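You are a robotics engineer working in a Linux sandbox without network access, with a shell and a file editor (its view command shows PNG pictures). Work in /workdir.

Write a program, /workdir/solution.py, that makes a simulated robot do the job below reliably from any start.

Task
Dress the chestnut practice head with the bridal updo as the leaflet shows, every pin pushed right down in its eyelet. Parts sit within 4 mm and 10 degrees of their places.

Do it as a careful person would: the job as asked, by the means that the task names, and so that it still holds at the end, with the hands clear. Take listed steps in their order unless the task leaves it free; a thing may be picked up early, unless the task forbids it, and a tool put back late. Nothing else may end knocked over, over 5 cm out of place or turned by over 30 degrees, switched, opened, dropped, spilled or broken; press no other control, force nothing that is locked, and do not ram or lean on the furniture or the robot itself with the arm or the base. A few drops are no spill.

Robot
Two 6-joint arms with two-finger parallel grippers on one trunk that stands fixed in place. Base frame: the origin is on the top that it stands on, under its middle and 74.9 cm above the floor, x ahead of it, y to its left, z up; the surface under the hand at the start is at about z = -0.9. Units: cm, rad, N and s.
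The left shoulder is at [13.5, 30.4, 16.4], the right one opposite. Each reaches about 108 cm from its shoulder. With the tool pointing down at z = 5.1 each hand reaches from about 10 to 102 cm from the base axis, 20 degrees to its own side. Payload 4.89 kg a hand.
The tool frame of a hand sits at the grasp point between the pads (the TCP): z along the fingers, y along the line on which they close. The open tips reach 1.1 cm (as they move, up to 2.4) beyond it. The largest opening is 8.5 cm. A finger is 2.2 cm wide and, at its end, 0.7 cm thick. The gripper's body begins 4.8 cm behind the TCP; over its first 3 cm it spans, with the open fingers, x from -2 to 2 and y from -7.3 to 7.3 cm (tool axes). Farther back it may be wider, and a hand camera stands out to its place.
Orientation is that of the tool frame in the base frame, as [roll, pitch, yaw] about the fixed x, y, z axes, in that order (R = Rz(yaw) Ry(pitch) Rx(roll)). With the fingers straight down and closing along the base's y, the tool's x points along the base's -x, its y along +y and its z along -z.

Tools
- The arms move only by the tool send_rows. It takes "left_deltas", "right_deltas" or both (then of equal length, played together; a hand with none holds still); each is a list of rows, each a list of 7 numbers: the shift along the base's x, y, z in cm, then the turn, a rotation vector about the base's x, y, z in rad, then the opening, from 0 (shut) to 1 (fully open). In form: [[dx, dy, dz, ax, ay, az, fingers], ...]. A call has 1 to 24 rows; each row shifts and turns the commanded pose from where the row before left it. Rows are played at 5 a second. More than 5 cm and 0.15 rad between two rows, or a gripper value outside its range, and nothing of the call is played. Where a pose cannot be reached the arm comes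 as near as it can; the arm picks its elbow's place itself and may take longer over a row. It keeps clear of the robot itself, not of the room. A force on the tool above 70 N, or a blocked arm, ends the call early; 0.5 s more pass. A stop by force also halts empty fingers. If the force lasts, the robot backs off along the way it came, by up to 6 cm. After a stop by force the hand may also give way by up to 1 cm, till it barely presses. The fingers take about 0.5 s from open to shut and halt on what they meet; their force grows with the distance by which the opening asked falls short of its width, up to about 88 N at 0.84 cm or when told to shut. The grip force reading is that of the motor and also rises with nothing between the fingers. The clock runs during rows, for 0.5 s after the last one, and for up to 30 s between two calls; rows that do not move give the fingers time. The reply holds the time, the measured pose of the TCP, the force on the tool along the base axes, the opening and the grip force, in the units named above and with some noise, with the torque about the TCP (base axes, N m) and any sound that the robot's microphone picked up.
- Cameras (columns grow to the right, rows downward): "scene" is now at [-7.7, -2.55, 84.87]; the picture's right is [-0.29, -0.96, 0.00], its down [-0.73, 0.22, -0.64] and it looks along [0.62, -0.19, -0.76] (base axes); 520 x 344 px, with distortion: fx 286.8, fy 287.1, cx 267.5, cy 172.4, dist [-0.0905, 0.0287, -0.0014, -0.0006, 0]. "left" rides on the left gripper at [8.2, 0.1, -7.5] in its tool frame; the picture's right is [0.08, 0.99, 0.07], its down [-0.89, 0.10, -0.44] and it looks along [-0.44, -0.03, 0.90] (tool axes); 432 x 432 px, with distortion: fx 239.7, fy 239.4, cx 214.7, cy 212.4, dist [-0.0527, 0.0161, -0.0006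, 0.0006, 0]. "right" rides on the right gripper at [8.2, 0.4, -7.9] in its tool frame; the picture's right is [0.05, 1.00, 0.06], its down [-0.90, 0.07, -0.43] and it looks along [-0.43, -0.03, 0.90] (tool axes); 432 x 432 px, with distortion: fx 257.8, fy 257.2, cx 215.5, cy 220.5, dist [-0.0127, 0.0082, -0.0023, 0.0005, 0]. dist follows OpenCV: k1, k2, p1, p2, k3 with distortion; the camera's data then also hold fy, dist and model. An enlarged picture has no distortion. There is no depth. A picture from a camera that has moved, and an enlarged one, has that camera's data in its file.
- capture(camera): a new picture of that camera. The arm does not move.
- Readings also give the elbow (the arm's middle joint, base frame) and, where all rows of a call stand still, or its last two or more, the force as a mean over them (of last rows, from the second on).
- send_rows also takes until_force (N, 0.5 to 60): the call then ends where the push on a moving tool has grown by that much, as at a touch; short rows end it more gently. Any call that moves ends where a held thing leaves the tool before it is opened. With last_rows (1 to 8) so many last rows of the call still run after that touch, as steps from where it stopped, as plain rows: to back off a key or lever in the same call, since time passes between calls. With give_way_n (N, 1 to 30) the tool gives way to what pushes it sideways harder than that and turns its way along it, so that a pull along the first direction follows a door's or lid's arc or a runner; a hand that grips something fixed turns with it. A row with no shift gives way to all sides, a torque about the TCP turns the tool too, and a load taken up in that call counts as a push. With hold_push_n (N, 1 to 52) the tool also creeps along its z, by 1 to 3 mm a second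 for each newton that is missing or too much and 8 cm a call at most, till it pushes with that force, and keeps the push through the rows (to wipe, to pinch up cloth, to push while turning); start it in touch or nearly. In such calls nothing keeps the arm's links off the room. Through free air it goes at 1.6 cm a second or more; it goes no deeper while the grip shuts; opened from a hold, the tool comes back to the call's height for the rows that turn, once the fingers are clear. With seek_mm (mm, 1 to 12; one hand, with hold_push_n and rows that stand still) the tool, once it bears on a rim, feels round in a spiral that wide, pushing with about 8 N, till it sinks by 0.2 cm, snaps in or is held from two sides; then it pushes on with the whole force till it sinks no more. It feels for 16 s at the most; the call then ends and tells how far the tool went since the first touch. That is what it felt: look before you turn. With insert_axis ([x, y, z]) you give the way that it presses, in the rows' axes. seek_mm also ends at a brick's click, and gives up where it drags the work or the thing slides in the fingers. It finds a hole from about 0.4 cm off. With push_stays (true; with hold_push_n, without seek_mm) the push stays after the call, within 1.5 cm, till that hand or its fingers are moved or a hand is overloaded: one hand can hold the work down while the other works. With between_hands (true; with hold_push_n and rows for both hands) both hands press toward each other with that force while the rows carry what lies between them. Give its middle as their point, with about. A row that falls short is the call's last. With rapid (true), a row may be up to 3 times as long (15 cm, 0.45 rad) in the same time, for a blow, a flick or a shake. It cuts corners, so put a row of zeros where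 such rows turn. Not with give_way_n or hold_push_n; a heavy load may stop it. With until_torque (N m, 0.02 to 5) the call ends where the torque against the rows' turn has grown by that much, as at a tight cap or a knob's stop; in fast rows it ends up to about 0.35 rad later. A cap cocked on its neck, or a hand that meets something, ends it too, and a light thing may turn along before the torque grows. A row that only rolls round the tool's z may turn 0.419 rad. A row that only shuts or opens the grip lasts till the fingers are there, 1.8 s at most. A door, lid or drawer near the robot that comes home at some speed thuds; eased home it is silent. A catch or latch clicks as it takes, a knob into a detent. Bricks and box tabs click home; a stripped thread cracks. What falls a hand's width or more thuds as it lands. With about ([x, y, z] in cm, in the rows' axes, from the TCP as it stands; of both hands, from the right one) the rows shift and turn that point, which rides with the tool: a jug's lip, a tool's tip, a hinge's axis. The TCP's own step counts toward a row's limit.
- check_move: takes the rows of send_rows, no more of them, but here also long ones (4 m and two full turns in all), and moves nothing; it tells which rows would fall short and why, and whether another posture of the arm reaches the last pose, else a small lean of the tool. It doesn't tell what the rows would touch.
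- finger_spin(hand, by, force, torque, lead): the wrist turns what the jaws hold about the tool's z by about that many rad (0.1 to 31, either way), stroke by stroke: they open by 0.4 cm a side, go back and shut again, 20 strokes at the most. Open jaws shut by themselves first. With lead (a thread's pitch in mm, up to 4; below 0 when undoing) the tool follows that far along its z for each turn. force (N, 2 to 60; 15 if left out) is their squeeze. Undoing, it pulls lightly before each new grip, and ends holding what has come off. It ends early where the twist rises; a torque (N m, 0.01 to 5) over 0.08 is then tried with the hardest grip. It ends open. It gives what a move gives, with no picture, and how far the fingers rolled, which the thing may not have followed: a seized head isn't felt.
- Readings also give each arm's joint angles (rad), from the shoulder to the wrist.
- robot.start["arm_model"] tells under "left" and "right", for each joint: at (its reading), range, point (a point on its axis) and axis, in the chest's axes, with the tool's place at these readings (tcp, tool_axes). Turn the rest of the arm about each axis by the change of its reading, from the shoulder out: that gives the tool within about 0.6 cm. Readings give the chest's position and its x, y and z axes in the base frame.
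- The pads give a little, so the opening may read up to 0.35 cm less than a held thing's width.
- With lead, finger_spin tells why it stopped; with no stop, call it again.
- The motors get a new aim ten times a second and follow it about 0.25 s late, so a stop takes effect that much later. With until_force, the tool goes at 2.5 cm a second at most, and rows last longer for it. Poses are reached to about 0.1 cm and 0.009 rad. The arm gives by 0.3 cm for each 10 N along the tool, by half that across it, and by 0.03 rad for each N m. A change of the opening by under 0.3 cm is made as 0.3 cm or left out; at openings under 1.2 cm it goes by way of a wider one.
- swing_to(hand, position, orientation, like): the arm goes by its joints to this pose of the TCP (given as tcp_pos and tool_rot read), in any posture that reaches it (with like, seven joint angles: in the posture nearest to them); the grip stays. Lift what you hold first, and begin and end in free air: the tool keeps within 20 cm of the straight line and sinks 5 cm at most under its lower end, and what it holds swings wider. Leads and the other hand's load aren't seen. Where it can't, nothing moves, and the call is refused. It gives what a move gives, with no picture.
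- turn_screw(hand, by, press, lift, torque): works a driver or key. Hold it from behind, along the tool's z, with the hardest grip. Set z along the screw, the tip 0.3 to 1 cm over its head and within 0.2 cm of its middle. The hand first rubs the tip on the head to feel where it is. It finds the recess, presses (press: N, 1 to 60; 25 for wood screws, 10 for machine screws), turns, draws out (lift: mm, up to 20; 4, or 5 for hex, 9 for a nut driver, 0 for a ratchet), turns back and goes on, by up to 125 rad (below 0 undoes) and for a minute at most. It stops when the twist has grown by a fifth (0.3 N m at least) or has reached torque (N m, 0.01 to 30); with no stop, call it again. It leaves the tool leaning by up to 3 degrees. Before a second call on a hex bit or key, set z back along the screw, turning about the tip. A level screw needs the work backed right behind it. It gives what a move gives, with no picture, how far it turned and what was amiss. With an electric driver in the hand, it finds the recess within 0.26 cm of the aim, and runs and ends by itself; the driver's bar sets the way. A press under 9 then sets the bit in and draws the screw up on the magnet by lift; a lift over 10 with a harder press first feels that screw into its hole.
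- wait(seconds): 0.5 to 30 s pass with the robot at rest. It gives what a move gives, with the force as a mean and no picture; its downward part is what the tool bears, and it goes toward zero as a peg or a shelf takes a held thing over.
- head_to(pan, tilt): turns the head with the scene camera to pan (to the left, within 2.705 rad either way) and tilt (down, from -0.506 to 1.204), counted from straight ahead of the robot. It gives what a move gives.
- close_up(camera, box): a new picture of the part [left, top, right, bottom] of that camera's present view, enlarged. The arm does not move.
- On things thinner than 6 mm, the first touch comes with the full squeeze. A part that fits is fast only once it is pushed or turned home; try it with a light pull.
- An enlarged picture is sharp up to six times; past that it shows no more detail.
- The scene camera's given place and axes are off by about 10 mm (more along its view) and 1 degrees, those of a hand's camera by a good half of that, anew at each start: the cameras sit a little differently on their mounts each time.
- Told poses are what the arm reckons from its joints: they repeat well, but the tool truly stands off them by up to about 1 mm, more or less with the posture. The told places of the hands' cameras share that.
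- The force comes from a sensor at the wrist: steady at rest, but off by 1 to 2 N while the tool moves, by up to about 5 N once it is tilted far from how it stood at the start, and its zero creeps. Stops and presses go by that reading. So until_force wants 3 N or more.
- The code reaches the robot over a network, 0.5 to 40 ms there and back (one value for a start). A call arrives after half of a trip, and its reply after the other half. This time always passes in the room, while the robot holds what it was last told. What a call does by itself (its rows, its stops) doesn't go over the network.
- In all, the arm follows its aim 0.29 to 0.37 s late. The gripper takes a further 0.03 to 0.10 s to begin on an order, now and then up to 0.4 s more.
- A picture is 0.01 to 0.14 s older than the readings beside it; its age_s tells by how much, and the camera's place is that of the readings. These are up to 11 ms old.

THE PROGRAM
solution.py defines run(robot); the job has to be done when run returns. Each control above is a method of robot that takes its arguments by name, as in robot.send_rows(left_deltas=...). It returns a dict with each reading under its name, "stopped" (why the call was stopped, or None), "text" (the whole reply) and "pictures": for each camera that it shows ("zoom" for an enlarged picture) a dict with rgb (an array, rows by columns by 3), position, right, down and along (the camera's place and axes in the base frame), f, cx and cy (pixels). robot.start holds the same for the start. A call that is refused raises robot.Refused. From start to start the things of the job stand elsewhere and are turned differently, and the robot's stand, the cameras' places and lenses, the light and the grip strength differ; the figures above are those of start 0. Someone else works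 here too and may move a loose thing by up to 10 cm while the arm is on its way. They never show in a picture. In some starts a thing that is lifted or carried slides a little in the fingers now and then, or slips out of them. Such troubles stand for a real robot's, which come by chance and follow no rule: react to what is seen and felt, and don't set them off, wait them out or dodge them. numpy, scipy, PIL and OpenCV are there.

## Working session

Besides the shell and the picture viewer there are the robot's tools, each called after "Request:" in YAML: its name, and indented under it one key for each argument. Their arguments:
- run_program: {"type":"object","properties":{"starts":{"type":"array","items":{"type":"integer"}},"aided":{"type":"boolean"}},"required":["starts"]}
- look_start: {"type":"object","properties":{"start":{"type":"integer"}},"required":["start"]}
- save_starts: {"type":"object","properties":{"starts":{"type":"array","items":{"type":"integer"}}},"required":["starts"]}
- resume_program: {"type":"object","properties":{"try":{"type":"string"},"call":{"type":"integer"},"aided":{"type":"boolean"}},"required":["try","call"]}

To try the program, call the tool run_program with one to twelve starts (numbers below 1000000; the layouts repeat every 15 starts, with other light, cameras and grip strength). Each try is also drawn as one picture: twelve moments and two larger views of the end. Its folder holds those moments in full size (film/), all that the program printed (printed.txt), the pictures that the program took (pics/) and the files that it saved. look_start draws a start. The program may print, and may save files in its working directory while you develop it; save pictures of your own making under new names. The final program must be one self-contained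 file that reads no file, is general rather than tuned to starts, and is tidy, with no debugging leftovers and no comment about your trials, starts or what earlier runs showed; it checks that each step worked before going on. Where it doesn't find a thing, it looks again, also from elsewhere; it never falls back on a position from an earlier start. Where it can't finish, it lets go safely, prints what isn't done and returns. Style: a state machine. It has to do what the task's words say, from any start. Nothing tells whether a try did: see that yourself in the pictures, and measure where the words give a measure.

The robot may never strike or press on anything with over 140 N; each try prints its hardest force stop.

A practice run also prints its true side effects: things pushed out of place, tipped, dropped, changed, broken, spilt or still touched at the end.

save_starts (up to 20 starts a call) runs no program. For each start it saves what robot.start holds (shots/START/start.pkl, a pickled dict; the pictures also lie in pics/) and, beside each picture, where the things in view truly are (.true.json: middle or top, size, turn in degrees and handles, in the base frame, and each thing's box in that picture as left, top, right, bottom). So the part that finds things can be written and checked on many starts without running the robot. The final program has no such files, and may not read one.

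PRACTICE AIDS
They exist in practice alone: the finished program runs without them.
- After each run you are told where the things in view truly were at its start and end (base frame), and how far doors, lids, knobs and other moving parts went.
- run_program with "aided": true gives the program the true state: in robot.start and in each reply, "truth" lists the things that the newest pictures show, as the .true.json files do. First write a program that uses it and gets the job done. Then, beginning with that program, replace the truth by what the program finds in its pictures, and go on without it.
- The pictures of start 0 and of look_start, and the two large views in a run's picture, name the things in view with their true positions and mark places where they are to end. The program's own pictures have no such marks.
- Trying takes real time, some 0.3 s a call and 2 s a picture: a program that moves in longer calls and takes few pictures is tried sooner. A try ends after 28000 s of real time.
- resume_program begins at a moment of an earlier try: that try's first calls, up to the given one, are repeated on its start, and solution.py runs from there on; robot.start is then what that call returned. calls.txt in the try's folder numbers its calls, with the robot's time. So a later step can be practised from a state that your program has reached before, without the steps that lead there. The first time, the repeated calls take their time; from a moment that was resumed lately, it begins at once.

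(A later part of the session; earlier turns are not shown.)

```bash
cd /workdir && cat src/c_see.py src/d_shape.py
```

```text
# ---------------------------------------------------------------- colours

def tones(picture, blur=0.8):
    """Redness, blueness (log ratios to green) and log brightness of each pixel."""
    logs = np.log(cv2.GaussianBlur(picture.rgb.astype(np.float32), (0, 0), blur) + 6)
    return np.stack([logs[..., 0] - logs[..., 1], logs[..., 2] - logs[..., 1], logs.mean(-1)], -1)


def commonest_green(values):
    """The tone of the green table top: the commonest one among the greener of the given tones."""
    greener = values[values[:, 0] <= np.percentile(values[:, 0], 5) + 0.12]
    tone = np.median(greener, 0)
    for _ in range(3):
        tone = np.median(values[norm(values[:, :2] - tone[:2]) < 0.07], 0)
    return tone


def ramp(values, zero, one):
    return np.clip((values - zero) / (one - zero), 0, 1)


def middle(values):
    """The median of complex numbers."""
    return np.median(values.real) + 1j * np.median(values.imag)


class Palette:
    """How one camera shows colours: the table top counts as white, and the head's hair as hue 0 and saturation 1."""
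    # Hues (degrees) and saturations at which a material begins, is sure, is still sure, and ends.
    RANGES = {"hair": ((-24, -14, 10, 18), (0.25, 0.7, 3, 4)),
              "wood": ((-14, -5, 32, 42), (0.2, 0.32, 3, 4)),
              "brass": ((4, 13, 50, 65), (0.22, 0.5, 3, 4)),
              "stem": ((45, 60, 115, 135), (0.2, 0.35, 3, 4)),
              "rose": ((-50, -40, -20, -11), (0.25, 0.55, 3, 4)),
              "blossom": ((-85, -65, -20, -10), (0.22, 0.4, 3, 4)),
              "card": ((-150, -125, -20, 5), (0.04, 0.08, 0.3, 0.4))}
    # For a whole pearl and for its lit side: the log brightness, from the picture's median, where it begins and is sure.
    LIGHTS = {"pearl": (-1.0, -0.6), "gleam": (-0.15, 0.4)}

    def __init__(self):
        self.white, self.hair = np.ones(3, np.float32), 1.0

    def chroma(self, rgb):
        """Colours as complex numbers: the angle is the hue and the length the saturation."""
        rgb = rgb / self.white
        return rgb @ (np.exp(2j * np.pi / 3 * np.arange(3)) / self.hair).astype(np.complex64) / (rgb.mean(-1) + 0.05)

    def learn(self, hair, table):
        self.white, self.hair = np.median(table, 0), 1.0
        self.hair = middle(self.chroma(hair))

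    def material(self, rgb, name):
        rgb = cv2.GaussianBlur(rgb.astype(np.float32), (0, 0), 0.8)
        chroma, light = self.chroma(rgb), np.log((rgb / self.white).mean(-1) + 0.05)
        saturation = np.abs(chroma)
        if name in self.LIGHTS:
            likely = ramp(saturation, 0.38, 0.26) * ramp(light - np.median(light), *self.LIGHTS[name])
        else:
            hues, saturations = self.RANGES[name]
            likely = (np.interp(np.degrees(np.angle(chroma)), hues, (0, 1, 1, 0))
                      * np.interp(saturation, saturations, (0, 1, 1, 0)))
        return np.stack([likely, chroma.real, chroma.imag, 0.35 * light], -1).astype(np.float32)


def pixel_grid(picture):
    return np.stack(np.meshgrid(np.arange(picture.size[0]), np.arange(picture.size[1])), -1).astype(float)


def opened(mask, size):
    return cv2.morphologyEx(mask.astype(np.uint8), cv2.MORPH_OPEN, disc(size)).astype(bool)


def closed(mask, size):
    return cv2.morphologyEx(mask.astype(np.uint8), cv2.MORPH_CLOSE, disc(size)).astype(bool)


def disc(size):
    size = int(size) // 2 * 2 + 1
    return cv2.getStructuringElement(cv2.MORPH_ELLIPSE, (size, size))


def largest_patch(mask):
    labels, count = ndimage.label(mask)
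    return labels == 1 + np.argmax(np.bincount(labels.ravel())[1:]) if count else mask


def find_head_roughly(picture):
    """The top of the head and the table's direction from a scene picture, or None."""
    tone = tones(picture)
    ground = picture.on_plane(pixel_grid(picture), np.zeros(3))
    ahead = (ground[..., 0] > 30) & (ground[..., 0] < 100) & (np.abs(ground[..., 1]) < 50)
    tone -= commonest_green(tone[ahead])
    top = largest_patch(opened(norm(tone[..., :2]) < 0.1, 3) & (norm(ground) < 150))
    direction = wrap(np.radians(cv2.minAreaRect(ground[top][:, :2].astype(np.float32))[2]), np.pi / 2)

    hair = closed((tone[..., 0] > 0.35) & (tone[..., 2] < -0.2), 5).astype(np.float32)
    black = (tone[..., 2] < -0.8).astype(np.float32)
    x, y = grid(np.arange(50, 110, 0.5), np.arange(-50, 50, 0.5))
    places = np.stack([x, y, np.zeros_like(x)], 1)[:, None]
    cap = np.vstack([heading(np.pi + np.linspace(-1.6, 1.6, 9)) * radius + height * UP
                     for radius, height in ((2, 20.5), (5, 20.0), (7, 18.5), (8, 16.5))])
    foot = heading(np.pi + np.linspace(-1.3, 1.3, 9)) * 5.5 + 0.5 * UP
    scores = sample(hair, picture.project(places + cap)).mean(1) + sample(black, picture.project(places + foot)).mean(1)
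    if scores.max() < 1.3:
        return None
    return places[scores > scores.max() - 0.08, 0].mean(0) + 22 * UP, direction


# ---------------------------------------------------------------- eyelets

def from_above(picture, centre, width, step):
    """The picture laid flat on the level plane through `centre`: its colours and their places."""
    marks = np.arange(-width / 2, width / 2 + step / 2, step)
    places = centre + np.stack([*np.meshgrid(marks, marks), np.zeros((len(marks),) * 2)], -1)
    blur = max(0.5, 0.4 * step * picture.pixels_per_cm(centre))
    return sample(cv2.GaussianBlur(picture.rgb.astype(np.float32), (0, 0), blur), picture.project(places)), places


def brassiness(rgb):
    """High on brass, low on hair."""
    return np.log(rgb + 6) @ np.array([-1.0, 2.0, -0.3], np.float32)


def eyelet_scores(rgb, step, radius):
    """How much each place of a flat picture looks like the middle of an eyelet."""
    marks = np.arange(-int(1.7 * radius / step), int(1.7 * radius / step) + 1) * step / radius
    x, y = np.meshgrid(marks, marks)
    r, brass = np.hypot(x, y), brassiness(rgb)

    def mean_over(mask):
        return cv2.filter2D(brass, -1, (mask / mask.sum()).astype(np.float32))

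    hole = mean_over(r < 0.4)
    sectors = []
    for angle in np.arange(6) * np.pi / 3:
        sector = np.abs(wrap(np.arctan2(y, x) - angle)) < 0.6
        rim = mean_over(sector & (r > 0.62) & (r < 0.98))
        sectors.append(np.minimum(rim - mean_over(sector & (r > 1.15) & (r < 1.6)), rim - hole))
    return np.sort(sectors, 0)[:4].mean(0)


def eyelet_rim(picture, centre, radius):
    """The middle and radius of the rim near `centre`, on its level plane, or None."""
    spokes = heading(np.arange(48) * np.pi / 24)
    brass = brassiness(cv2.GaussianBlur(picture.rgb.astype(np.float32), (0, 0), 0.6))
    for spread in (0.35, 0.15):
        radii = radius * np.arange(0.5, 1.5, 0.02)
        falls = -ndimage.gaussian_filter1d(sample(brass, picture.project(centre + spokes[:, None] * radii[:, None])),
                                           2.5, axis=1, order=1, mode="nearest")
        found = radii[np.argmax(np.where(np.abs(radii / radius - 1) < spread, falls, -1), 1)]
        fit = optimize.least_squares(lambda c: spokes[:, :2] @ c[:2] + c[2] - found, [0, 0, np.median(found)],
                                     loss="cauchy", f_scale=0.02)
        centre, radius = centre + [*fit.x[:2], 0], fit.x[2]
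    return (centre, radius) if np.mean(np.abs(fit.fun) < 0.035) > 0.55 else None


def find_eyelet(picture, near, width, least_score):
    """The eyelet that shows best within a square round `near`: its middle on that level, or None."""
    rgb, places = from_above(picture, near, width, 0.05)
    radii = EYELET_RADIUS * np.array([0.8, 0.9, 1.0, 1.12, 1.25])
    scores = np.array([eyelet_scores(rgb, 0.05, radius) for radius in radii]) * picture.shows(places, 8)
    size, *at = np.unravel_index(scores.argmax(), scores.shape)
    rim = eyelet_rim(picture, places[tuple(at)], radii[size]) if scores.max() > least_score else None
    return None if rim is None else rim[0]


class MountFit:
    """Finds a hand camera's mounting error, and one fixed point, from many views of that point."""
    SPREAD = np.array([0.5, 0.5, 0.8, 0.012, 0.012, 0.012, 5.0, 5.0, 5.0])
    NOISE = 0.03

    def __init__(self, point):
        self.guess = np.r_[np.zeros(6), point]
        self.fix, self.point = np.zeros(6), point
        self.covariance = np.diag(self.SPREAD ** 2)
        self.views, self.misses = [], np.zeros(0)

    def _errors(self, values):
        errors = [(values - self.guess) / self.SPREAD]
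        for picture, pixel in self.views:
            picture.correct(values[:6])
            errors.append((picture.project(values[6:]) - pixel) / picture.pixels_per_cm(values[6:]) / self.NOISE)
        return np.concatenate(errors)

    def add(self, picture, pixel):
        self.views.append((picture, pixel))
        fit = optimize.least_squares(self._errors, np.r_[self.fix, self.point], x_scale=self.SPREAD,
                                     loss="soft_l1", f_scale=2.5)
        self.fix, self.point = fit.x[:6], fit.x[6:]
        self.covariance = np.linalg.inv(fit.jac.T @ fit.jac)
        self.misses = norm(self._errors(fit.x)[9:].reshape(-1, 2)) * self.NOISE

    def gain(self, eyes, eye_axes):
        """How much a view from each of these camera poses would tell."""
        local = np.einsum("ni,nij->nj", self.point - eyes, eye_axes)
        ray = unit(local)
        slopes = np.concatenate([np.broadcast_to(-np.eye(3), eye_axes.shape), np.cross(np.eye(3), local[:, None]),
                                 eye_axes.transpose(0, 2, 1)], -1)
        slopes = (np.eye(3) - ray[:, :, None] * ray[:, None]) @ slopes / self.NOISE
        return np.linalg.slogdet(np.eye(3) + slopes @ self.covariance @ slopes.transpose(0, 2, 1))[1]



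# ---------------------------------------------------------------- shapes of the things

class Piece:
    """A convex piece of one material: the hull of discs (x, y, z, radius) that lie square to the thing's z."""

    def __init__(self, material, discs, marks, thickness=None):
        self.material, self.discs, self.marks, self.weight = material, np.array(discs, float), marks, 1.0
        self.thickness = thickness or self.discs[:, 3].max() or np.inf
        half = (-0.03, 0.03, 0.5, 1.0, 1.57, 2.14, 2.64) if self.discs[:, 3].any() else np.arange(15) * np.pi / 15
        self.angles = np.r_[half, np.pi + np.array(half)]

    def outline(self, centres, frames, picture):
        """For each pose: evenly spaced pixels of the outline, their outward normals, and its length in pixels."""
        spots = (centres - picture.place)[:, None] + self.discs[:, :3] @ frames.transpose(0, 2, 1)
        sight, axis = unit(spots.mean(1)), frames[:, None, :, 2]
        side = unit(np.cross(axis[:, 0], sight))
        ways = (np.cos(self.angles)[:, None] * side[:, None]
                + np.sin(self.angles)[:, None] * np.cross(sight, side)[:, None])
        spokes = ways - dot(ways, axis)[..., None] * axis
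        extents = ways @ spots.transpose(0, 2, 1) + norm(spokes)[..., None] * self.discs[:, 3]
        outermost = (extents / dot(spots, sight[:, None])[:, None]).argmax(-1)
        each = np.arange(len(centres))[:, None]
        corners = picture.project(picture.place + spots[each, outermost] + self.discs[outermost, 3:] * unit(spokes))

        edges = np.roll(corners, -1, 1) - corners
        ends = np.cumsum(norm(edges), 1)
        marks = ends[:, -1:] * (np.arange(self.marks) + 0.5) / self.marks
        edge = (ends[:, None] < marks[..., None]).sum(-1)
        along = unit(edges[each, edge])
        pixels = (corners + edges)[each, edge] - along * (ends[each, edge] - marks)[..., None]
        return pixels, along[..., ::-1] * [1, -1], ends[:, -1]


class Shape:
    """A thing turned about its z. Profiles are (height, radius) from the bottom up."""

    def __init__(self, name, profiles, scale, bore=0.0):
        self.name, self.scale = name, scale
        profiles = [(material, scale * np.array(profile, float)) for material, profile in profiles]
        self.pieces = [Piece(material, np.c_[np.zeros((len(profile), 2)), profile], 20) for material, profile in profiles]
        corners = np.vstack([profile for _, profile in profiles])
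        self.bottom, self.top, self.radius = corners[0, 0], corners[-1, 0], corners[:, 1].max()
        self.profile, corners = corners, np.maximum(corners, [-np.inf, 0.25])
        inner = corners[::-1] * [1, -1] + [0, self.radius + scale * bore if bore else 0]
        self.section, self.landmarks = Section(np.vstack([corners, inner])), np.zeros((1, 3))

    def lowest(self, axes):
        """How far the thing reaches below its origin when its z points these ways."""
        rise = axes[..., 2:]
        return (self.profile[:, 1] * np.sqrt(np.maximum(1 - rise ** 2, 0)) - self.profile[:, 0] * rise).max(-1)

    def obstacles(self, centre, axes):
        return [Turned(self.section, centre, axes[:, 2])]


class Pin(Shape):
    """Its origin is the middle of its head; `collar` is the height of the face that rests on the eyelet."""

    def __init__(self, name, length, collar, head, scale):
        shaft = ("brass", [(-length, 0.03), (0.3 - length, 0.135), (-collar, 0.135)])
        super().__init__(name, [shaft] + head, scale)
        self.collar, self.material, self.bulk = -collar * scale, head[-1][0], self.pieces[-1:]
        self.landmarks = np.outer((self.top, 0, 0, self.bottom + 1), UP)
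        self.balls = np.array([(0, 0, 0, 1.15 * self.radius)]
                              + [(0, 0, z, 0.5) for z in np.linspace(self.bottom + 0.3, -1, 4)])


class Hoop(Shape):
    """The bun or the plait ring: a round wall of hair with a circle of eyelets on top."""

    def __init__(self, name, profile, bore, count, circle, proud, scale):
        super().__init__(name, [("hair", profile)], scale, bore)
        self.bore, self.pitch = bore * scale, 2 * np.pi / count
        self.eyelets = circle * scale * heading(np.arange(count) * self.pitch) + self.top * UP
        self.pieces[0].marks, self.pieces[0].weight = 40, 0.25
        self.pieces[0].angles = np.arange(36) * np.pi / 18
        self.pieces += [Piece("brass", [(*(eyelet - drop * UP), EYELET_RADIUS * scale) for drop in (0, proud)], 12, 0.14)
                        for eyelet in self.eyelets]
        self.bulk, self.landmarks = self.pieces[:1], self.eyelets
        wall = (self.radius - self.bore) / 2
        self.balls = np.c_[(self.bore + wall) * heading(np.arange(12) * np.pi / 6), np.full(12, wall + 0.4)]


class Block:
    """A wooden pin holder."""

    def __init__(self, size):
        self.name, self.size = "holder", size
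        self.pieces = [Piece("wood", np.c_[Box(np.zeros(3), np.eye(3), size).corners(), np.zeros(8)], 48)]

    def obstacles(self, centre, axes):
        return [Box(centre, axes, self.size)]


class Easel:
    """The leaflet: a board that leans back over its foot plate, with two struts behind it."""
    LEAN, TOP = -0.51, np.array([-0.124, 0, 0.632])

    def __init__(self, width):
        self.name, self.width = "leaflet", width
        self.pieces = [Piece("card", [(x * width, y * width, z * width, 0) for y in (-0.5, 0.5)
                                      for x, z in ((0.23, 0), (-0.23, 0), self.TOP[::2])], 80)]

    def obstacles(self, centre, axes):
        boxes = (((0.053, 0, 0.316), self.LEAN, (0.015, 1, 0.724)), ((0, 0, 0), 0, (0.46, 1, 0.02)),
                 ((-0.11, 0, 0.235), 0.356, (0.03, 0.62, 0.5)))
        return [Box(centre + axes @ at * self.width, axes @ turn([0, 1, 0], lean), np.array(size) * self.width)
                for at, lean, size in boxes]


def kit(scale):
    """The shapes of the head and of the updo's parts at this size."""
    ball = [(-0.73 * np.cos(a), 0.73 * np.sin(a)) for a in np.linspace(0.2, 2.95, 7)]
    shapes = [
        Shape("head", [("hair", [(-23.05, 6.55), (-22.4, 6.55), (-22.2, 4.7), (-19, 4.4), (-16.6, 6.6), (-14, 8.0),
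                                 (-10.5, 8.5), (-7, 8.1), (-5, 7.2), (-3.7, 6.0), (-2.8, 4.5), (-2.4, 1.3),
                                 (-0.4, 1.2), (0, 0.5)])], scale),
        Hoop("bun", [(-1.68, 3.5), (-1.2, 4.2), (-0.6, 4.47), (0, 4.5), (0.6, 4.45), (1.2, 4.1), (1.62, 3.3)],
             1.35, 5, 3.07, 0.03, scale),
        Hoop("ring", [(-1.1, 6.4), (-0.6, 7.05), (0, 7.25), (0.6, 7.0), (1.0, 6.5)], 5.0, 8, 6.09, 0.2, scale),
        Pin("pearl", 2.87, 1.02, [("brass", [(-1.02, 0.54), (-0.82, 0.54)]), ("pearl", ball)], scale),
        Pin("blossom", 2.7, 0.85, [("brass", [(-0.85, 0.54), (-0.68, 0.54)]),
                                   ("blossom", [(-0.55, 0.5), (-0.3, 0.78), (0, 0.93), (0.3, 1.0), (0.45, 0.6)])], scale),
        Pin("curl", 3.42, 0.8, [("hair", [(-0.8, 1.29), (0.8, 1.29)])], scale),
        Pin("rose", 5.1, 3.2, [("stem", [(-3.2, 0.54), (-2.8, 0.54)]), ("stem", [(-2.6, 0.39), (-1.2, 0.42)]),
                               ("rose", [(-0.75, 0.85), (-0.35, 1.3), (0.1, 1.48), (0.35, 1.3), (0.7, 0.6)])], scale)]
    return {shape.name: shape for shape in shapes}


# ---------------------------------------------------------------- fitting a shape to pictures

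def edge_match(piece, centres, frames, picture, spread):
    """For each pose: how much of the piece's outline the picture bears out, and how much of it is in view (cm).

    A slender piece has to show on both its sides, or any edge behind it would do.
    """
    pixels, normals, length = piece.outline(centres, frames, picture)
    density = picture.pixels_per_cm(centres.mean(0))
    image = picture.material(piece.material)
    inside = sample(image, pixels - normals * min(max(spread * density, 1.0), piece.thickness * density))
    outside = sample(image, pixels + normals * max(spread * density, 1.2))
    step = dot(inside[..., 1:] - outside[..., 1:], inside[..., 1:] - outside[..., 1:])
    trust, clear_step = (1.0, 0.01) if piece.material == "pearl" else (0.8, 0.05)
    match = inside[..., 0] - np.minimum(inside[..., 0], outside[..., 0]) * (1 - trust * step / (step + clear_step))
    in_view, match = np.isfinite(match).mean(1), np.nan_to_num(match)
    lopsided = norm((match[..., None] * normals).mean(1)) if 0 < piece.discs[:, 3].max() < 0.2 else 0
    return (match.mean(1) - 0.8 * lopsided) * length / density, in_view * length / density


def outline_scores(pieces, centres, frames, pictures, spread, doubt=0.0):
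    """For each pose, the length of outline that the pictures bear out to within `spread`, less `doubt` of it all."""
    scores = np.zeros(len(centres))
    for picture, piece in itertools.product(pictures, pieces):
        borne_out, in_view = edge_match(piece, centres, frames, picture, spread)
        scores += piece.weight * (borne_out - doubt * in_view)
    return scores / max(len(pictures), 1)


def climb(score, centre, axes, shifts, turns, spreads, count=100):
    """Improves a pose by the cross-entropy method, with one round for each of the narrowing `spreads`."""
    random = np.random.default_rng(0)
    mean, covariance = np.zeros(6), np.diag(np.r_[np.ones(3) * shifts, np.ones(3) * turns] ** 2)
    best = mean
    for spread in spreads:
        tries = np.vstack([mean, best, random.multivariate_normal(mean, covariance, count)])
        scores = score(centre + tries[:, :3], Rotation.from_rotvec(tries[:, 3:]).as_matrix() @ axes, spread)
        elite = tries[np.argsort(-scores)[:count // 8]]
        covariance = 0.25 * covariance + 0.75 * (elite - mean).T @ (elite - mean) / len(elite)
        mean, best = elite.mean(0), elite[0]
    return scores.max(), centre + mean[:3], Rotation.from_rotvec(mean[3:]).as_matrix() @ axes


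def frames_along(axes):
    """Some frame for each z axis."""
    first = unit(np.cross(axes, [0.6, 0.64, 0.48]))
    return np.stack([first, np.cross(axes, first), axes], -1)


def all_ways(count):
    """Unit vectors spread evenly over the sphere."""
    z = np.linspace(1, -1, count)
    return heading(2.39996 * np.arange(count)) * np.sqrt(1 - z * z)[:, None] + z[:, None] * UP


class Thing:
    """A shape at a place."""

    def __init__(self, shape, centre, axes=np.eye(3)):
        self.shape, self.name, self.centre, self.axes = shape, shape.name, np.asarray(centre, float), axes

    @property
    def axis(self):
        return self.axes[:, 2]

    def obstacles(self):
        return self.shape.obstacles(self.centre, self.axes)

    def bulk(self):
        """A pin's head as an obstacle to the view of its shaft; nothing for other things."""
        discs = self.shape.bulk[0].discs
        ends = self.centre + discs[[0, -1], 2:3] * self.axis
        return [Cylinder(*ends, self.shape.radius, 0.3)] if isinstance(self.shape, Pin) else []

    def landmarks(self):
        """Points that a good view of the thing shows."""
        return self.centre + self.shape.landmarks @ self.axes.T

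    def surface(self):
        """Points that span the thing."""
        discs = np.vstack([piece.discs for piece in self.shape.pieces])
        if not discs[:, 3].any():
            discs = np.vstack([np.linspace(a, b, 9) for a, b in itertools.combinations(discs, 2)])
        rims = discs[:, None, :3] + discs[:, None, 3:] * heading(np.arange(16) * np.pi / 8)
        return self.centre + rims.reshape(-1, 3) @ self.axes.T

    def share(self, pictures, pieces, spread=0.2):
        """The share of these pieces' outlines that the pictures bear out."""
        lengths = [edge_match(piece, self.centre[None], self.axes[None], picture, spread)
                   for picture, piece in itertools.product(pictures, pieces)]
        return float(sum(borne_out[0] for borne_out, _ in lengths) / (sum(in_view[0] for _, in_view in lengths) + 0.1))
```

```bash
cd /workdir && cat src/e_find.py src/g_bench.py
```

```text
# ---------------------------------------------------------------- finding the things

def fused(pictures, material, points):
    """How likely all the pictures that show each point show this material there."""
    values = np.array([sample(picture.material(material), picture.project(points))[..., 0] for picture in pictures])
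    return np.nansum(values, 0) / (np.isfinite(values).sum(0) + 0.3)


def colours(pictures, points):
    """The colours that the pictures show at the points."""
    return np.vstack([sample(p.rgb.astype(np.float32), p.project(points))[p.shows(points)] for p in pictures])


def in_sight(eyes, points, obstacles, start=0.7):
    """The least gap between the obstacles and each line of sight, from `start` cm off its point."""
    shares = np.geomspace(0.025, 1, 22) - 0.025
    steps = start + (norm(eyes - points)[:, None] - start) * shares
    return clearance(points[..., None, :] + unit(eyes - points)[:, None] * steps[..., None], shares, obstacles, 1.0)


def showing(pictures, point, obstacles=()):
    """Those of the pictures that have the point in plain view."""
    return [p for p in pictures if p.shows(point, 5) and in_sight(p.place, point[None], obstacles)[0] > 0]


def mask_above(pictures, things, level):
    """Leaves out of the pictures what the parts of these things above a level hide."""
    for thing in things:
        surface = thing.surface()
        for picture in pictures:
            picture.mask(surface[surface[:, 2] > level])


def fit_standing(shape, centres, frames, pictures, spreads):
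    """Slides and turns a shape on the table from the best of the given poses. Returns its score and the thing."""
    def score(at, turned, spread):
        return outline_scores(shape.pieces, at, turned, pictures, spread, doubt=0.35)

    best = score(centres, frames, spreads[0]).argmax()
    value, *pose = climb(score, centres[best], frames[best], [spreads[0], spreads[0], 0], [0, 0, min(0.12, 0.06 * spreads[0] ** 2)], spreads, 64)
    return value, Thing(shape, *pose)


def find_leaflet(pictures, places, direction):
    """The leaflet, whose foot is at one of the places and which stands roughly square to the table, or None."""
    inside = np.stack(grid((-5, 0, 4), (-16, -8, 0, 8, 16), (1, 8)), 1) @ turn(UP, direction).T
    likely = fused(pictures, "card", places[:, None] + inside).mean(1)
    near = places[likely.argmax()]
    pictures = [p for p in pictures if p.shows(near + inside).mean() > 0.1 and p.depth(near) > 20]
    x, y, yaw = grid((-4, 0, 4), (-5, 0, 5), direction + np.linspace(-0.3, 0.3, 5))
    centres, frames = near + np.stack([x, y, 0 * x], 1), turn(UP, yaw)
    fits = [fit_standing(Easel(width), centres, frames, pictures, np.geomspace(3, 0.7, 7)) for width in (39, 42, 45)]
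    for changes, spread in ((np.arange(-5, 5.1, 0.7), 0.7), (np.arange(-0.9, 1, 0.3), 0.4)):
        leaflet = max(fits, key=lambda fit: fit[0])[1]
        # As it grows, its front edge and one of its ends or its middle stay where they are.
        growth = np.array([(-0.23, end, 0) for end in (-0.5, 0, 0.5)]) @ leaflet.axes.T
        fits = [fit_standing(Easel(leaflet.shape.width + more), leaflet.centre + more * growth,
                             np.tile(leaflet.axes, (3, 1, 1)), pictures, np.geomspace(spread, 0.45 * spread, 8))
                for more in changes]
    leaflet = max(fits, key=lambda fit: fit[0])[1]
    return leaflet if leaflet.share(pictures, leaflet.shape.pieces, 1.0) > 0.3 else None


def find_holders(pictures, places, scale):
    """The wooden holders; each may stand on any face."""
    inside = np.array([(0, 0, 0.3), (0, 0, 3), (1.2, 0, 2.5), (-1.2, 0, 2.5), (0, 1.2, 2.5), (0, -1.2, 2.5)])
    likely = fused(pictures, "wood", places[:, None] + inside).mean(1)
    holders = []
    for _ in range(4):
        if likely.max() < 0.5:
            break
        near = places[(likely > 0.8 * likely.max()) & (norm(places - places[likely.argmax()]) < 13)].mean(0)
        views = showing(pictures, near + 3 * UP)
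        x, y, yaw = grid((-2, 0, 2), (-2, 0, 2), np.arange(10) * np.pi / 10)
        centres, frames = near + np.stack([x, y, 0 * x], 1), turn(UP, yaw)
        sizes = [scale * np.roll([length, 9.07, 3.37], face) for length in (19.0, 14.3) for face in range(3)]
        holder = max((fit_standing(Block(size), centres + size[2] / 2 * UP, frames, views, np.geomspace(1.4, 0.2, 8))
                      for size in sizes), key=lambda fit: fit[0])[1]
        if holder.share(views, holder.shape.pieces, 0.4) > 0.5 and all(norm(holder.centre - h.centre) > 6 for h in holders):
            holders.append(holder)
            likely[holder.obstacles()[0].distance(places) < 2.5] = 0
        likely[norm(places - near) < 5] = 0
    return holders


def fit_hoop(shape, near, pictures):
    """The bun or ring near a place, turned as its eyelets show."""
    def score(pieces):
        return lambda centres, frames, spread: outline_scores(pieces, centres, frames, pictures, spread)

    _, centre, _ = climb(score(shape.pieces[:1]), near, np.eye(3), 0.6, 0, np.geomspace(1, 0.3, 5), 64)
    frames = turn(UP, np.arange(0, shape.pitch, 0.025))
    axes = frames[score(shape.pieces[1:])(np.tile(centre, (len(frames), 1)), frames, 0.25).argmax()]
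    return Thing(shape, *climb(score(shape.pieces), centre, axes, 0.15, [0, 0, 0.03], np.geomspace(0.25, 0.08, 7), 64)[1:])


def find_hoop(shape, pictures, places):
    """The bun or ring that lies at one of the places, or None."""
    spokes = heading(np.arange(12) * np.pi / 6)
    wall, outside, hole = (fused(pictures, "hair", places[:, None] + radius * spokes - shape.bottom * UP).mean(1)
                           for radius in ((shape.radius + shape.bore) / 2, shape.radius + 1.5, max(shape.bore - 2, 0)))
    likely = wall - outside - 0.3 * hole
    near = places[likely.argmax()] - shape.bottom * UP
    views = showing(pictures, near)
    hoop = fit_hoop(shape, near, views)
    return hoop if hoop.share(views, shape.pieces[:1], 0.7) > 0.5 else None


def refit(thing, pieces, pictures, shifts, turns):
    """The thing, moved a little so that these pieces of it fit the pictures."""
    def score(centres, frames, spread):
        return outline_scores(pieces, centres, frames, pictures, spread) - 0.2 * norm(centres - thing.centre) ** 2

    return Thing(thing.shape, *climb(score, thing.centre, thing.axes, shifts, turns, np.geomspace(0.4, 0.06, 12), 120)[1:])


def swing_pin(shape, centre, score, ways):
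    """The best pose of a pin whose head is near the centre and whose axis is near one of the ways."""
    frames = frames_along(ways)
    scores = score(np.tile(centre, (len(frames), 1)), frames, 0.3)
    fits = []
    for _ in range(4):
        start = frames[scores.argmax()]
        scores[angle_between(ways, start[:, 2]) < 0.3 * np.ptp(ways, axis=0).min()] = -np.inf
        fits.append(climb(score, centre, start, 0.15, 0.12, (0.3, 0.25, 0.2, 0.2, 0.15), 80))
    _, *pose = max(fits, key=lambda fit: fit[0])
    return Thing(shape, *climb(score, *pose, 0.1, 0.06, np.geomspace(0.2, 0.05, 9))[1:])


def fit_pin(shape, near, pictures, floor):
    """The loose pin that fits the pictures best with its head near the given place.

    It tends to rest on the floor; a high head under which no shaft shows is that of an upright pin.
    """
    def head_alone(centres, frames, spread):
        lean = np.minimum(angle_between(frames[:, :, 2], UP), 0.5)
        return outline_scores(shape.bulk, centres, frames, pictures, spread) - lean

    def whole(centres, frames, spread):
        height = centres[:, 2] - shape.lowest(frames[:, :, 2]) - floor
        return (outline_scores(shape.pieces, centres, frames, pictures, spread, doubt=0.3)
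                - 3 * np.maximum(-height - 0.25, 0) - 1.5 * np.clip(height - 0.25, 0, 0.5))

    _, centre, _ = climb(head_alone, near, np.eye(3), 0.35, 1.5, (0.5, 0.5, 0.4, 0.3, 0.3), 80)
    pin = swing_pin(shape, centre, whole, all_ways(700))
    if (pin.axis[2] > 0.98 or pin.share(pictures, shape.pieces[:1]) < 0.4) and centre[2] + shape.bottom > floor - 0.6:
        upright, leaning = (Thing(shape, *climb(head_alone, centre, np.eye(3), 0.15, turns, np.geomspace(0.3, 0.06, 10))[1:])
                            for turns in (0, 0.2))
        return leaning if leaning.axis[2] < 0.975 else upright
    upended = Thing(shape, *climb(whole, np.r_[near[:2], floor + shape.top], TOOL_DOWN, [0.4, 0.4, 0.1], 0,
                                  np.geomspace(0.4, 0.06, 10))[1:])
    return max(pin, upended, key=lambda fit: whole(fit.centre[None], fit.axes[None], 0.12)[0])


def fit_held_pin(expected, pictures, squeeze):
    """The pin between the fingers. It may have slid or swung, but hardly along `squeeze`, on which they close."""
    def score(centres, frames, spread):
        return (outline_scores(shape.pieces[:-1], centres, frames, pictures, spread, doubt=0.3)
                + 0.4 * outline_scores(shape.bulk, centres, frames, pictures, spread, doubt=0.3)
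                - norm(centres - expected.centre) ** 2 - 0.5 * angle_between(frames[:, :, 2], expected.axis)
                - np.minimum(40 * (frames[:, :, 2] @ squeeze) ** 2, 0.8))

    shape, ways = expected.shape, all_ways(3000)
    return swing_pin(shape, expected.centre, score, ways[angle_between(ways, expected.axis) < 1.1])


def brass_behind(picture, pin):
    """How much of the ground beside a pin's shaft is broad and brass-coloured, so that it could pass for the shaft."""
    along, aside = grid(np.linspace(pin.shape.bottom, pin.shape.collar - 0.6, 8), np.linspace(-0.7, 0.7, 15))
    points = pin.centre + np.outer(along, pin.axis) + np.outer(aside, unit(np.cross(pin.axis, pin.centre - picture.place)))
    broad = opened(picture.material("brass")[..., 0] > 0.4, 0.4 * picture.pixels_per_cm(pin.centre))
    return sample(broad.astype(np.float32), picture.project(points)).mean()


def register(picture, eyelet, scale):
    """Shifts the picture's camera so that an eyelet shows at its known place, if it shows clearly."""
    rim = Piece("brass", [(0, 0, z, EYELET_RADIUS * scale) for z in (0, -0.12)], 24, 0.14)
    _, seen, axes = climb(lambda centres, frames, spread: outline_scores([rim], centres, frames, [picture], spread),
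                          eyelet, np.eye(3), 0.12, 0, np.geomspace(0.15, 0.05, 6))
    shift, sight = eyelet - seen, unit(eyelet - picture.place)
    shift -= sight * (shift @ sight)
    if outline_scores([rim], seen[None], axes[None], [picture], 0.1)[0] > 1.0 and norm(shift) < 0.4:
        picture.place = picture.place + shift


def head_likeness(material, radius, pictures, points, obstacles):
    """How much each point looks like the middle of a ball of this material, over the pictures that have it in view."""
    values = []
    for picture in pictures:
        spokes = radius * heading(np.arange(8) * np.pi / 4) @ picture.axes.T
        inside, outside = (sample(picture.material(material), picture.project(points[:, None] + k * spokes))[..., 0]
                           for k in (0.5, 1.4))
        value = inside.mean(1) - np.sort(outside, 1)[:, 2:7].mean(1)
        values.append(np.where(in_sight(picture.place, points, obstacles) > 0.2, value, np.nan))
    return np.nansum(values, 0) / (np.isfinite(values).sum(0) + 0.7)


def find_pin_heads(shape, pictures, points, obstacles):
    """Those of the points at which the head of such a pin seems to be, the likeliest first, with their likeness.

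    A pearl is told by its lit side or, if it stands on its head, by its collar.
    """
    likeness = np.zeros(len(points))
    for material, rise, worth in (("gleam", 0, 1), ("brass", 0.6, 0.7)) if shape.name == "pearl" else ((shape.material, 0, 1),):
        likely = fused(pictures, material, points + rise * UP) > 0.12
        if likely.any():
            values = head_likeness(material, shape.radius, pictures, points[likely] + rise * UP, obstacles)
            likeness[likely] = np.maximum(likeness[likely], worth * values)
    found = []
    while len(points) and likeness.max() > 0.12 and len(found) < 8:
        found.append((points[likeness.argmax()], likeness.max()))
        likeness[norm((points - found[-1][0]) * [1, 1, 0.6]) < shape.radius + 0.9] = 0
    return found


def find_screws(pictures, head, scale):
    """The bearing of one of the four bright screws in the head's black foot, or None."""
    angles = np.arange(720) * np.pi / 360
    circle = head.centre + scale * (5.8 * heading(angles) - 22.4 * UP)
    spokes = 0.36 * scale * heading(np.arange(12) * np.pi / 6)
    contrasts = []
    for picture in pictures:
        inside, outside = (sample(picture.material("card"), picture.project(circle[:, None] + k * spokes))[..., 3]
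                           for k in (0.6, 1.45))
        contrast = np.clip(inside - outside, -0.1, 0.1).mean(1)
        contrasts.append(np.where(in_sight(picture.place, circle, head.obstacles(), 1.5) > 0, contrast, np.nan))
    contrasts = np.reshape(contrasts, (-1, 180))
    folded = ndimage.gaussian_filter1d(np.nansum(contrasts, 0) / (np.isfinite(contrasts).sum(0) + 0.5), 3, mode="wrap")
    return angles[folded.argmax()] if folded.max() > 0.04 else None

# ---------------------------------------------------------------- what is known of the work

STEPS = ("bun", "ring") + ("pearl",) * 4 + ("blossom",) * 4 + ("curl",) * 5 + ("rose",)
HEAD_HEIGHT = 23.05
USUAL_FLOOR = -0.9


class Bench:
    """The table, the head, and the things on them. `top` is the top of the head's stub."""

    def __init__(self, top, direction):
        self.direction = direction
        self.fittings, self.loose, self.worn, self.trouble_spots = [], [], [], []
        self.set_head(top)
        # Until the table is surveyed, the arms keep out of where the leaflet, the head and the other things may be.
        foot, table = top * [1, 1, 0], turn(UP, direction)
        self.unseen = [Box(foot + table @ [-33.5, -33, 14], table, [27, 58, 30]), Cylinder(foot, foot + 26 * UP, 10, 3),
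                       Box([75, 0, 8], np.eye(3), [84, 160, 17])]

    def set_head(self, top, scale=None):
        """The head and all the parts share one scale; until that is gauged, the table is taken to be at its usual height."""
        scale = scale or (top[2] - USUAL_FLOOR) / HEAD_HEIGHT
        self.top, self.scale, self.kit = top, scale, kit(scale)
        self.head, self.floor = Thing(self.kit["head"], top), top[2] - HEAD_HEIGHT * scale

    def things(self, without=None):
        return [thing for thing in [self.head] + self.fittings + self.loose + self.worn if thing is not without]

    def obstacles(self, without=None, give=0.0):
        """The table and then all the rest; all but the table, the leaflet and the updo may be brushed by `give`."""
        found = [Box([60, 0, self.floor - 10], np.eye(3), [300, 300, 20])] + self.unseen
        for thing in self.things(without):
            yields = give and thing.name != "leaflet" and thing not in self.worn
            found += [Yielding(obstacle, give) if yields else obstacle for obstacle in thing.obstacles()]
        return found

    def at(self, offsets):
        """Places from the middle of the head's foot: away from the robot, to the left and up."""
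        return np.r_[self.top[:2], self.floor] + np.asarray(offsets, float) @ turn(UP, self.direction).T

    def area(self, step, ahead=(-36, 16), left=(-58, 58)):
        return self.at(np.stack(grid(np.arange(*ahead, step), np.arange(*left, step), 0), 1))

    def room(self, points, without=None, enough=4.0):
        """How far the points are from the things on the table."""
        return clearance(points[:, None], np.zeros(1), self.obstacles(without)[1:], enough)

    def troubles(self, thing):
        """How often something has gone wrong with a part that lay where this one lies."""
        return sum(norm(spot - thing.centre) < 2 for spot in self.trouble_spots)

    def on_table(self, hoop):
        return Thing(hoop.shape, np.r_[hoop.centre[:2], self.floor - hoop.shape.bottom], hoop.axes)

    # -- taking stock

    def wanted(self):
        """The steps that are still to do."""
        names = [thing.name for thing in self.worn]
        return [name for k, name in enumerate(STEPS) if STEPS[:k].count(name) >= names.count(name)]

    def next_parts(self):
        return [thing for thing in self.loose if thing.name == self.wanted()[0]]

    def missing(self):
        names = [thing.name for thing in self.loose]
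        return [name for name in dict.fromkeys(self.wanted()) if names.count(name) < self.wanted().count(name)]

    def take_stock(self, pictures):
        """Finds everything on the table anew, but for the leaflet, which stays where it was first seen."""
        leaflet = self.fittings[0] if self.fittings else find_leaflet(pictures, self.area(2, (-44, -20), (-46, -16)), self.direction)
        if leaflet is None:
            raise Mislaid("the leaflet was not found")
        mask_above(pictures, [leaflet], self.floor + 2.5)
        self.unseen, self.fittings, self.loose = [], [leaflet], []
        places = self.area(1.0)
        for name in {"bun", "ring"} & set(self.wanted()):
            hoop = find_hoop(self.kit[name], pictures, places[self.room(places + UP) > 2])
            self.loose += [self.on_table(hoop)] if hoop else []
        self.fittings += find_holders(pictures, places[self.room(places + UP) > 1.2], self.scale)
        for name in ("rose", "blossom", "curl", "pearl"):
            if name in self.wanted():
                self._find_pins(self.kit[name], pictures, self.wanted().count(name))

    def _find_pins(self, shape, pictures, count):
        places = self.area(0.55, (-48, 17))
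        points = [places + UP]
        for holder in self.fittings[1:]:
            near = places[holder.obstacles()[0].distance(places) < 2]
            points += [near + z * UP for z in np.arange(1.7, 4.4 * self.scale - shape.collar, 0.7)]
        points = np.vstack(points)
        obstacles = self.obstacles()[1:]
        heads = find_pin_heads(shape, pictures, points[self.room(points, enough=1.0) > 0.3], obstacles)
        if shape.name == "rose":
            stems = 2 * self.scale * all_ways(150)
            heads.sort(key=lambda head: -head[1] - 2 * fused(pictures, "stem", head[0] + stems).max())
        found = []
        for near, likeness in heads:
            if sum(merit > 1.2 for merit, _ in found) < count and all(norm((near - pin.centre)[:2]) > 1.4 for _, pin in found):
                views = sorted(showing(pictures, near, obstacles), key=lambda picture: picture.depth(near))[:5]
                pin = fit_pin(shape, near, views, self.floor)
                head, shaft = pin.share(views, shape.bulk), pin.share(views, shape.pieces[:1])
                only_a_blossom = shape.name == "rose" and head < 0.62
                found.append((likeness + head + 0.6 * shaft - 0.45 * only_a_blossom, pin))
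        pins = [pin for merit, pin in sorted(found, key=lambda item: -item[0]) if merit > 0.75]
        self.loose += [pin for k, pin in enumerate(pins) if all(norm(pin.centre - p.centre) > 1.3 for p in pins[:k])][:count]

    def locate(self, part, pictures):
        """The loose part as close pictures of it show it; a pin may have rolled a little."""
        if isinstance(part.shape, Hoop):
            return self.on_table(fit_hoop(part.shape, part.centre, pictures))
        points = part.centre + np.stack(grid(*[np.arange(-3.2, 3.3, 0.4)] * 2, np.arange(-1.6, 1.3, 0.4)), 1)
        points = points[(points[:, 2] > self.floor + 0.4) & (self.room(points, part, 1.0) > 0.3)]
        heads = find_pin_heads(part.shape, pictures, points, self.obstacles(part)[1:]) or [(part.centre, 0)]
        near, _ = max(heads, key=lambda head: head[1] - 0.08 * norm(head[0] - part.centre))
        return fit_pin(part.shape, near, pictures, self.floor)

    # -- where the parts belong

    def hoop_seat(self, name):
        below = {"bun": 0.62, "ring": 2.12}[name] * self.scale
        return Thing(self.kit[name], self.top - below * UP, turn(UP, self.direction + np.pi / 2))

    def bearer(self, name):
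        """The worn thing whose eyelets take such a pin."""
        return self.head if name == "rose" else self.worn[0 if name == "curl" else 1]

    def vacant(self, eyelets):
        return np.array([all(norm((eyelet - pin.centre)[:2]) > 1.5 for pin in self.worn[2:]) for eyelet in eyelets])

    def seats(self):
        """The free places of the next part, as things in their final poses, and how far it sinks into them."""
        shape = self.kit[self.wanted()[0]]
        if isinstance(shape, Hoop):
            return [self.hoop_seat(shape.name)], {"bun": 2.4, "ring": 4.25}[shape.name] * self.scale
        eyelets = self.bearer(shape.name).landmarks()
        if shape.name in ("pearl", "blossom"):
            square = np.abs(wrap(bearing(eyelets - self.top) - self.direction, np.pi / 2)) < np.pi / 8
            eyelets = eyelets[square == (shape.name == "pearl")]
        return [Thing(shape, eyelet - shape.collar * UP) for eyelet in eyelets[self.vacant(eyelets)]], shape.collar - shape.bottom

    def correction(self, seat):
        """The level shift that brings a pin's eyelet, and the bun or ring with it, to its proper place, if that pays."""
        hoop = self.bearer(seat.name)
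        if self.vacant(hoop.landmarks()).sum() < 2:
            return np.zeros(3)
        shift = min((self.hoop_seat(hoop.name).landmarks() - seat.centre) * [1, 1, 0], key=norm)
        return min(norm(shift), 0.6) * unit(shift) * (norm(shift) > 0.22)

    def move_worn(self, hoop, seen):
        """Takes note of where a worn hoop truly is; its pins go with it."""
        for pin in self.worn[2:]:
            if self.bearer(pin.name) is hoop:
                pin.centre = seen.centre + (pin.centre - hoop.centre) @ hoop.axes @ seen.axes.T
        hoop.centre, hoop.axes = seen.centre, seen.axes
```

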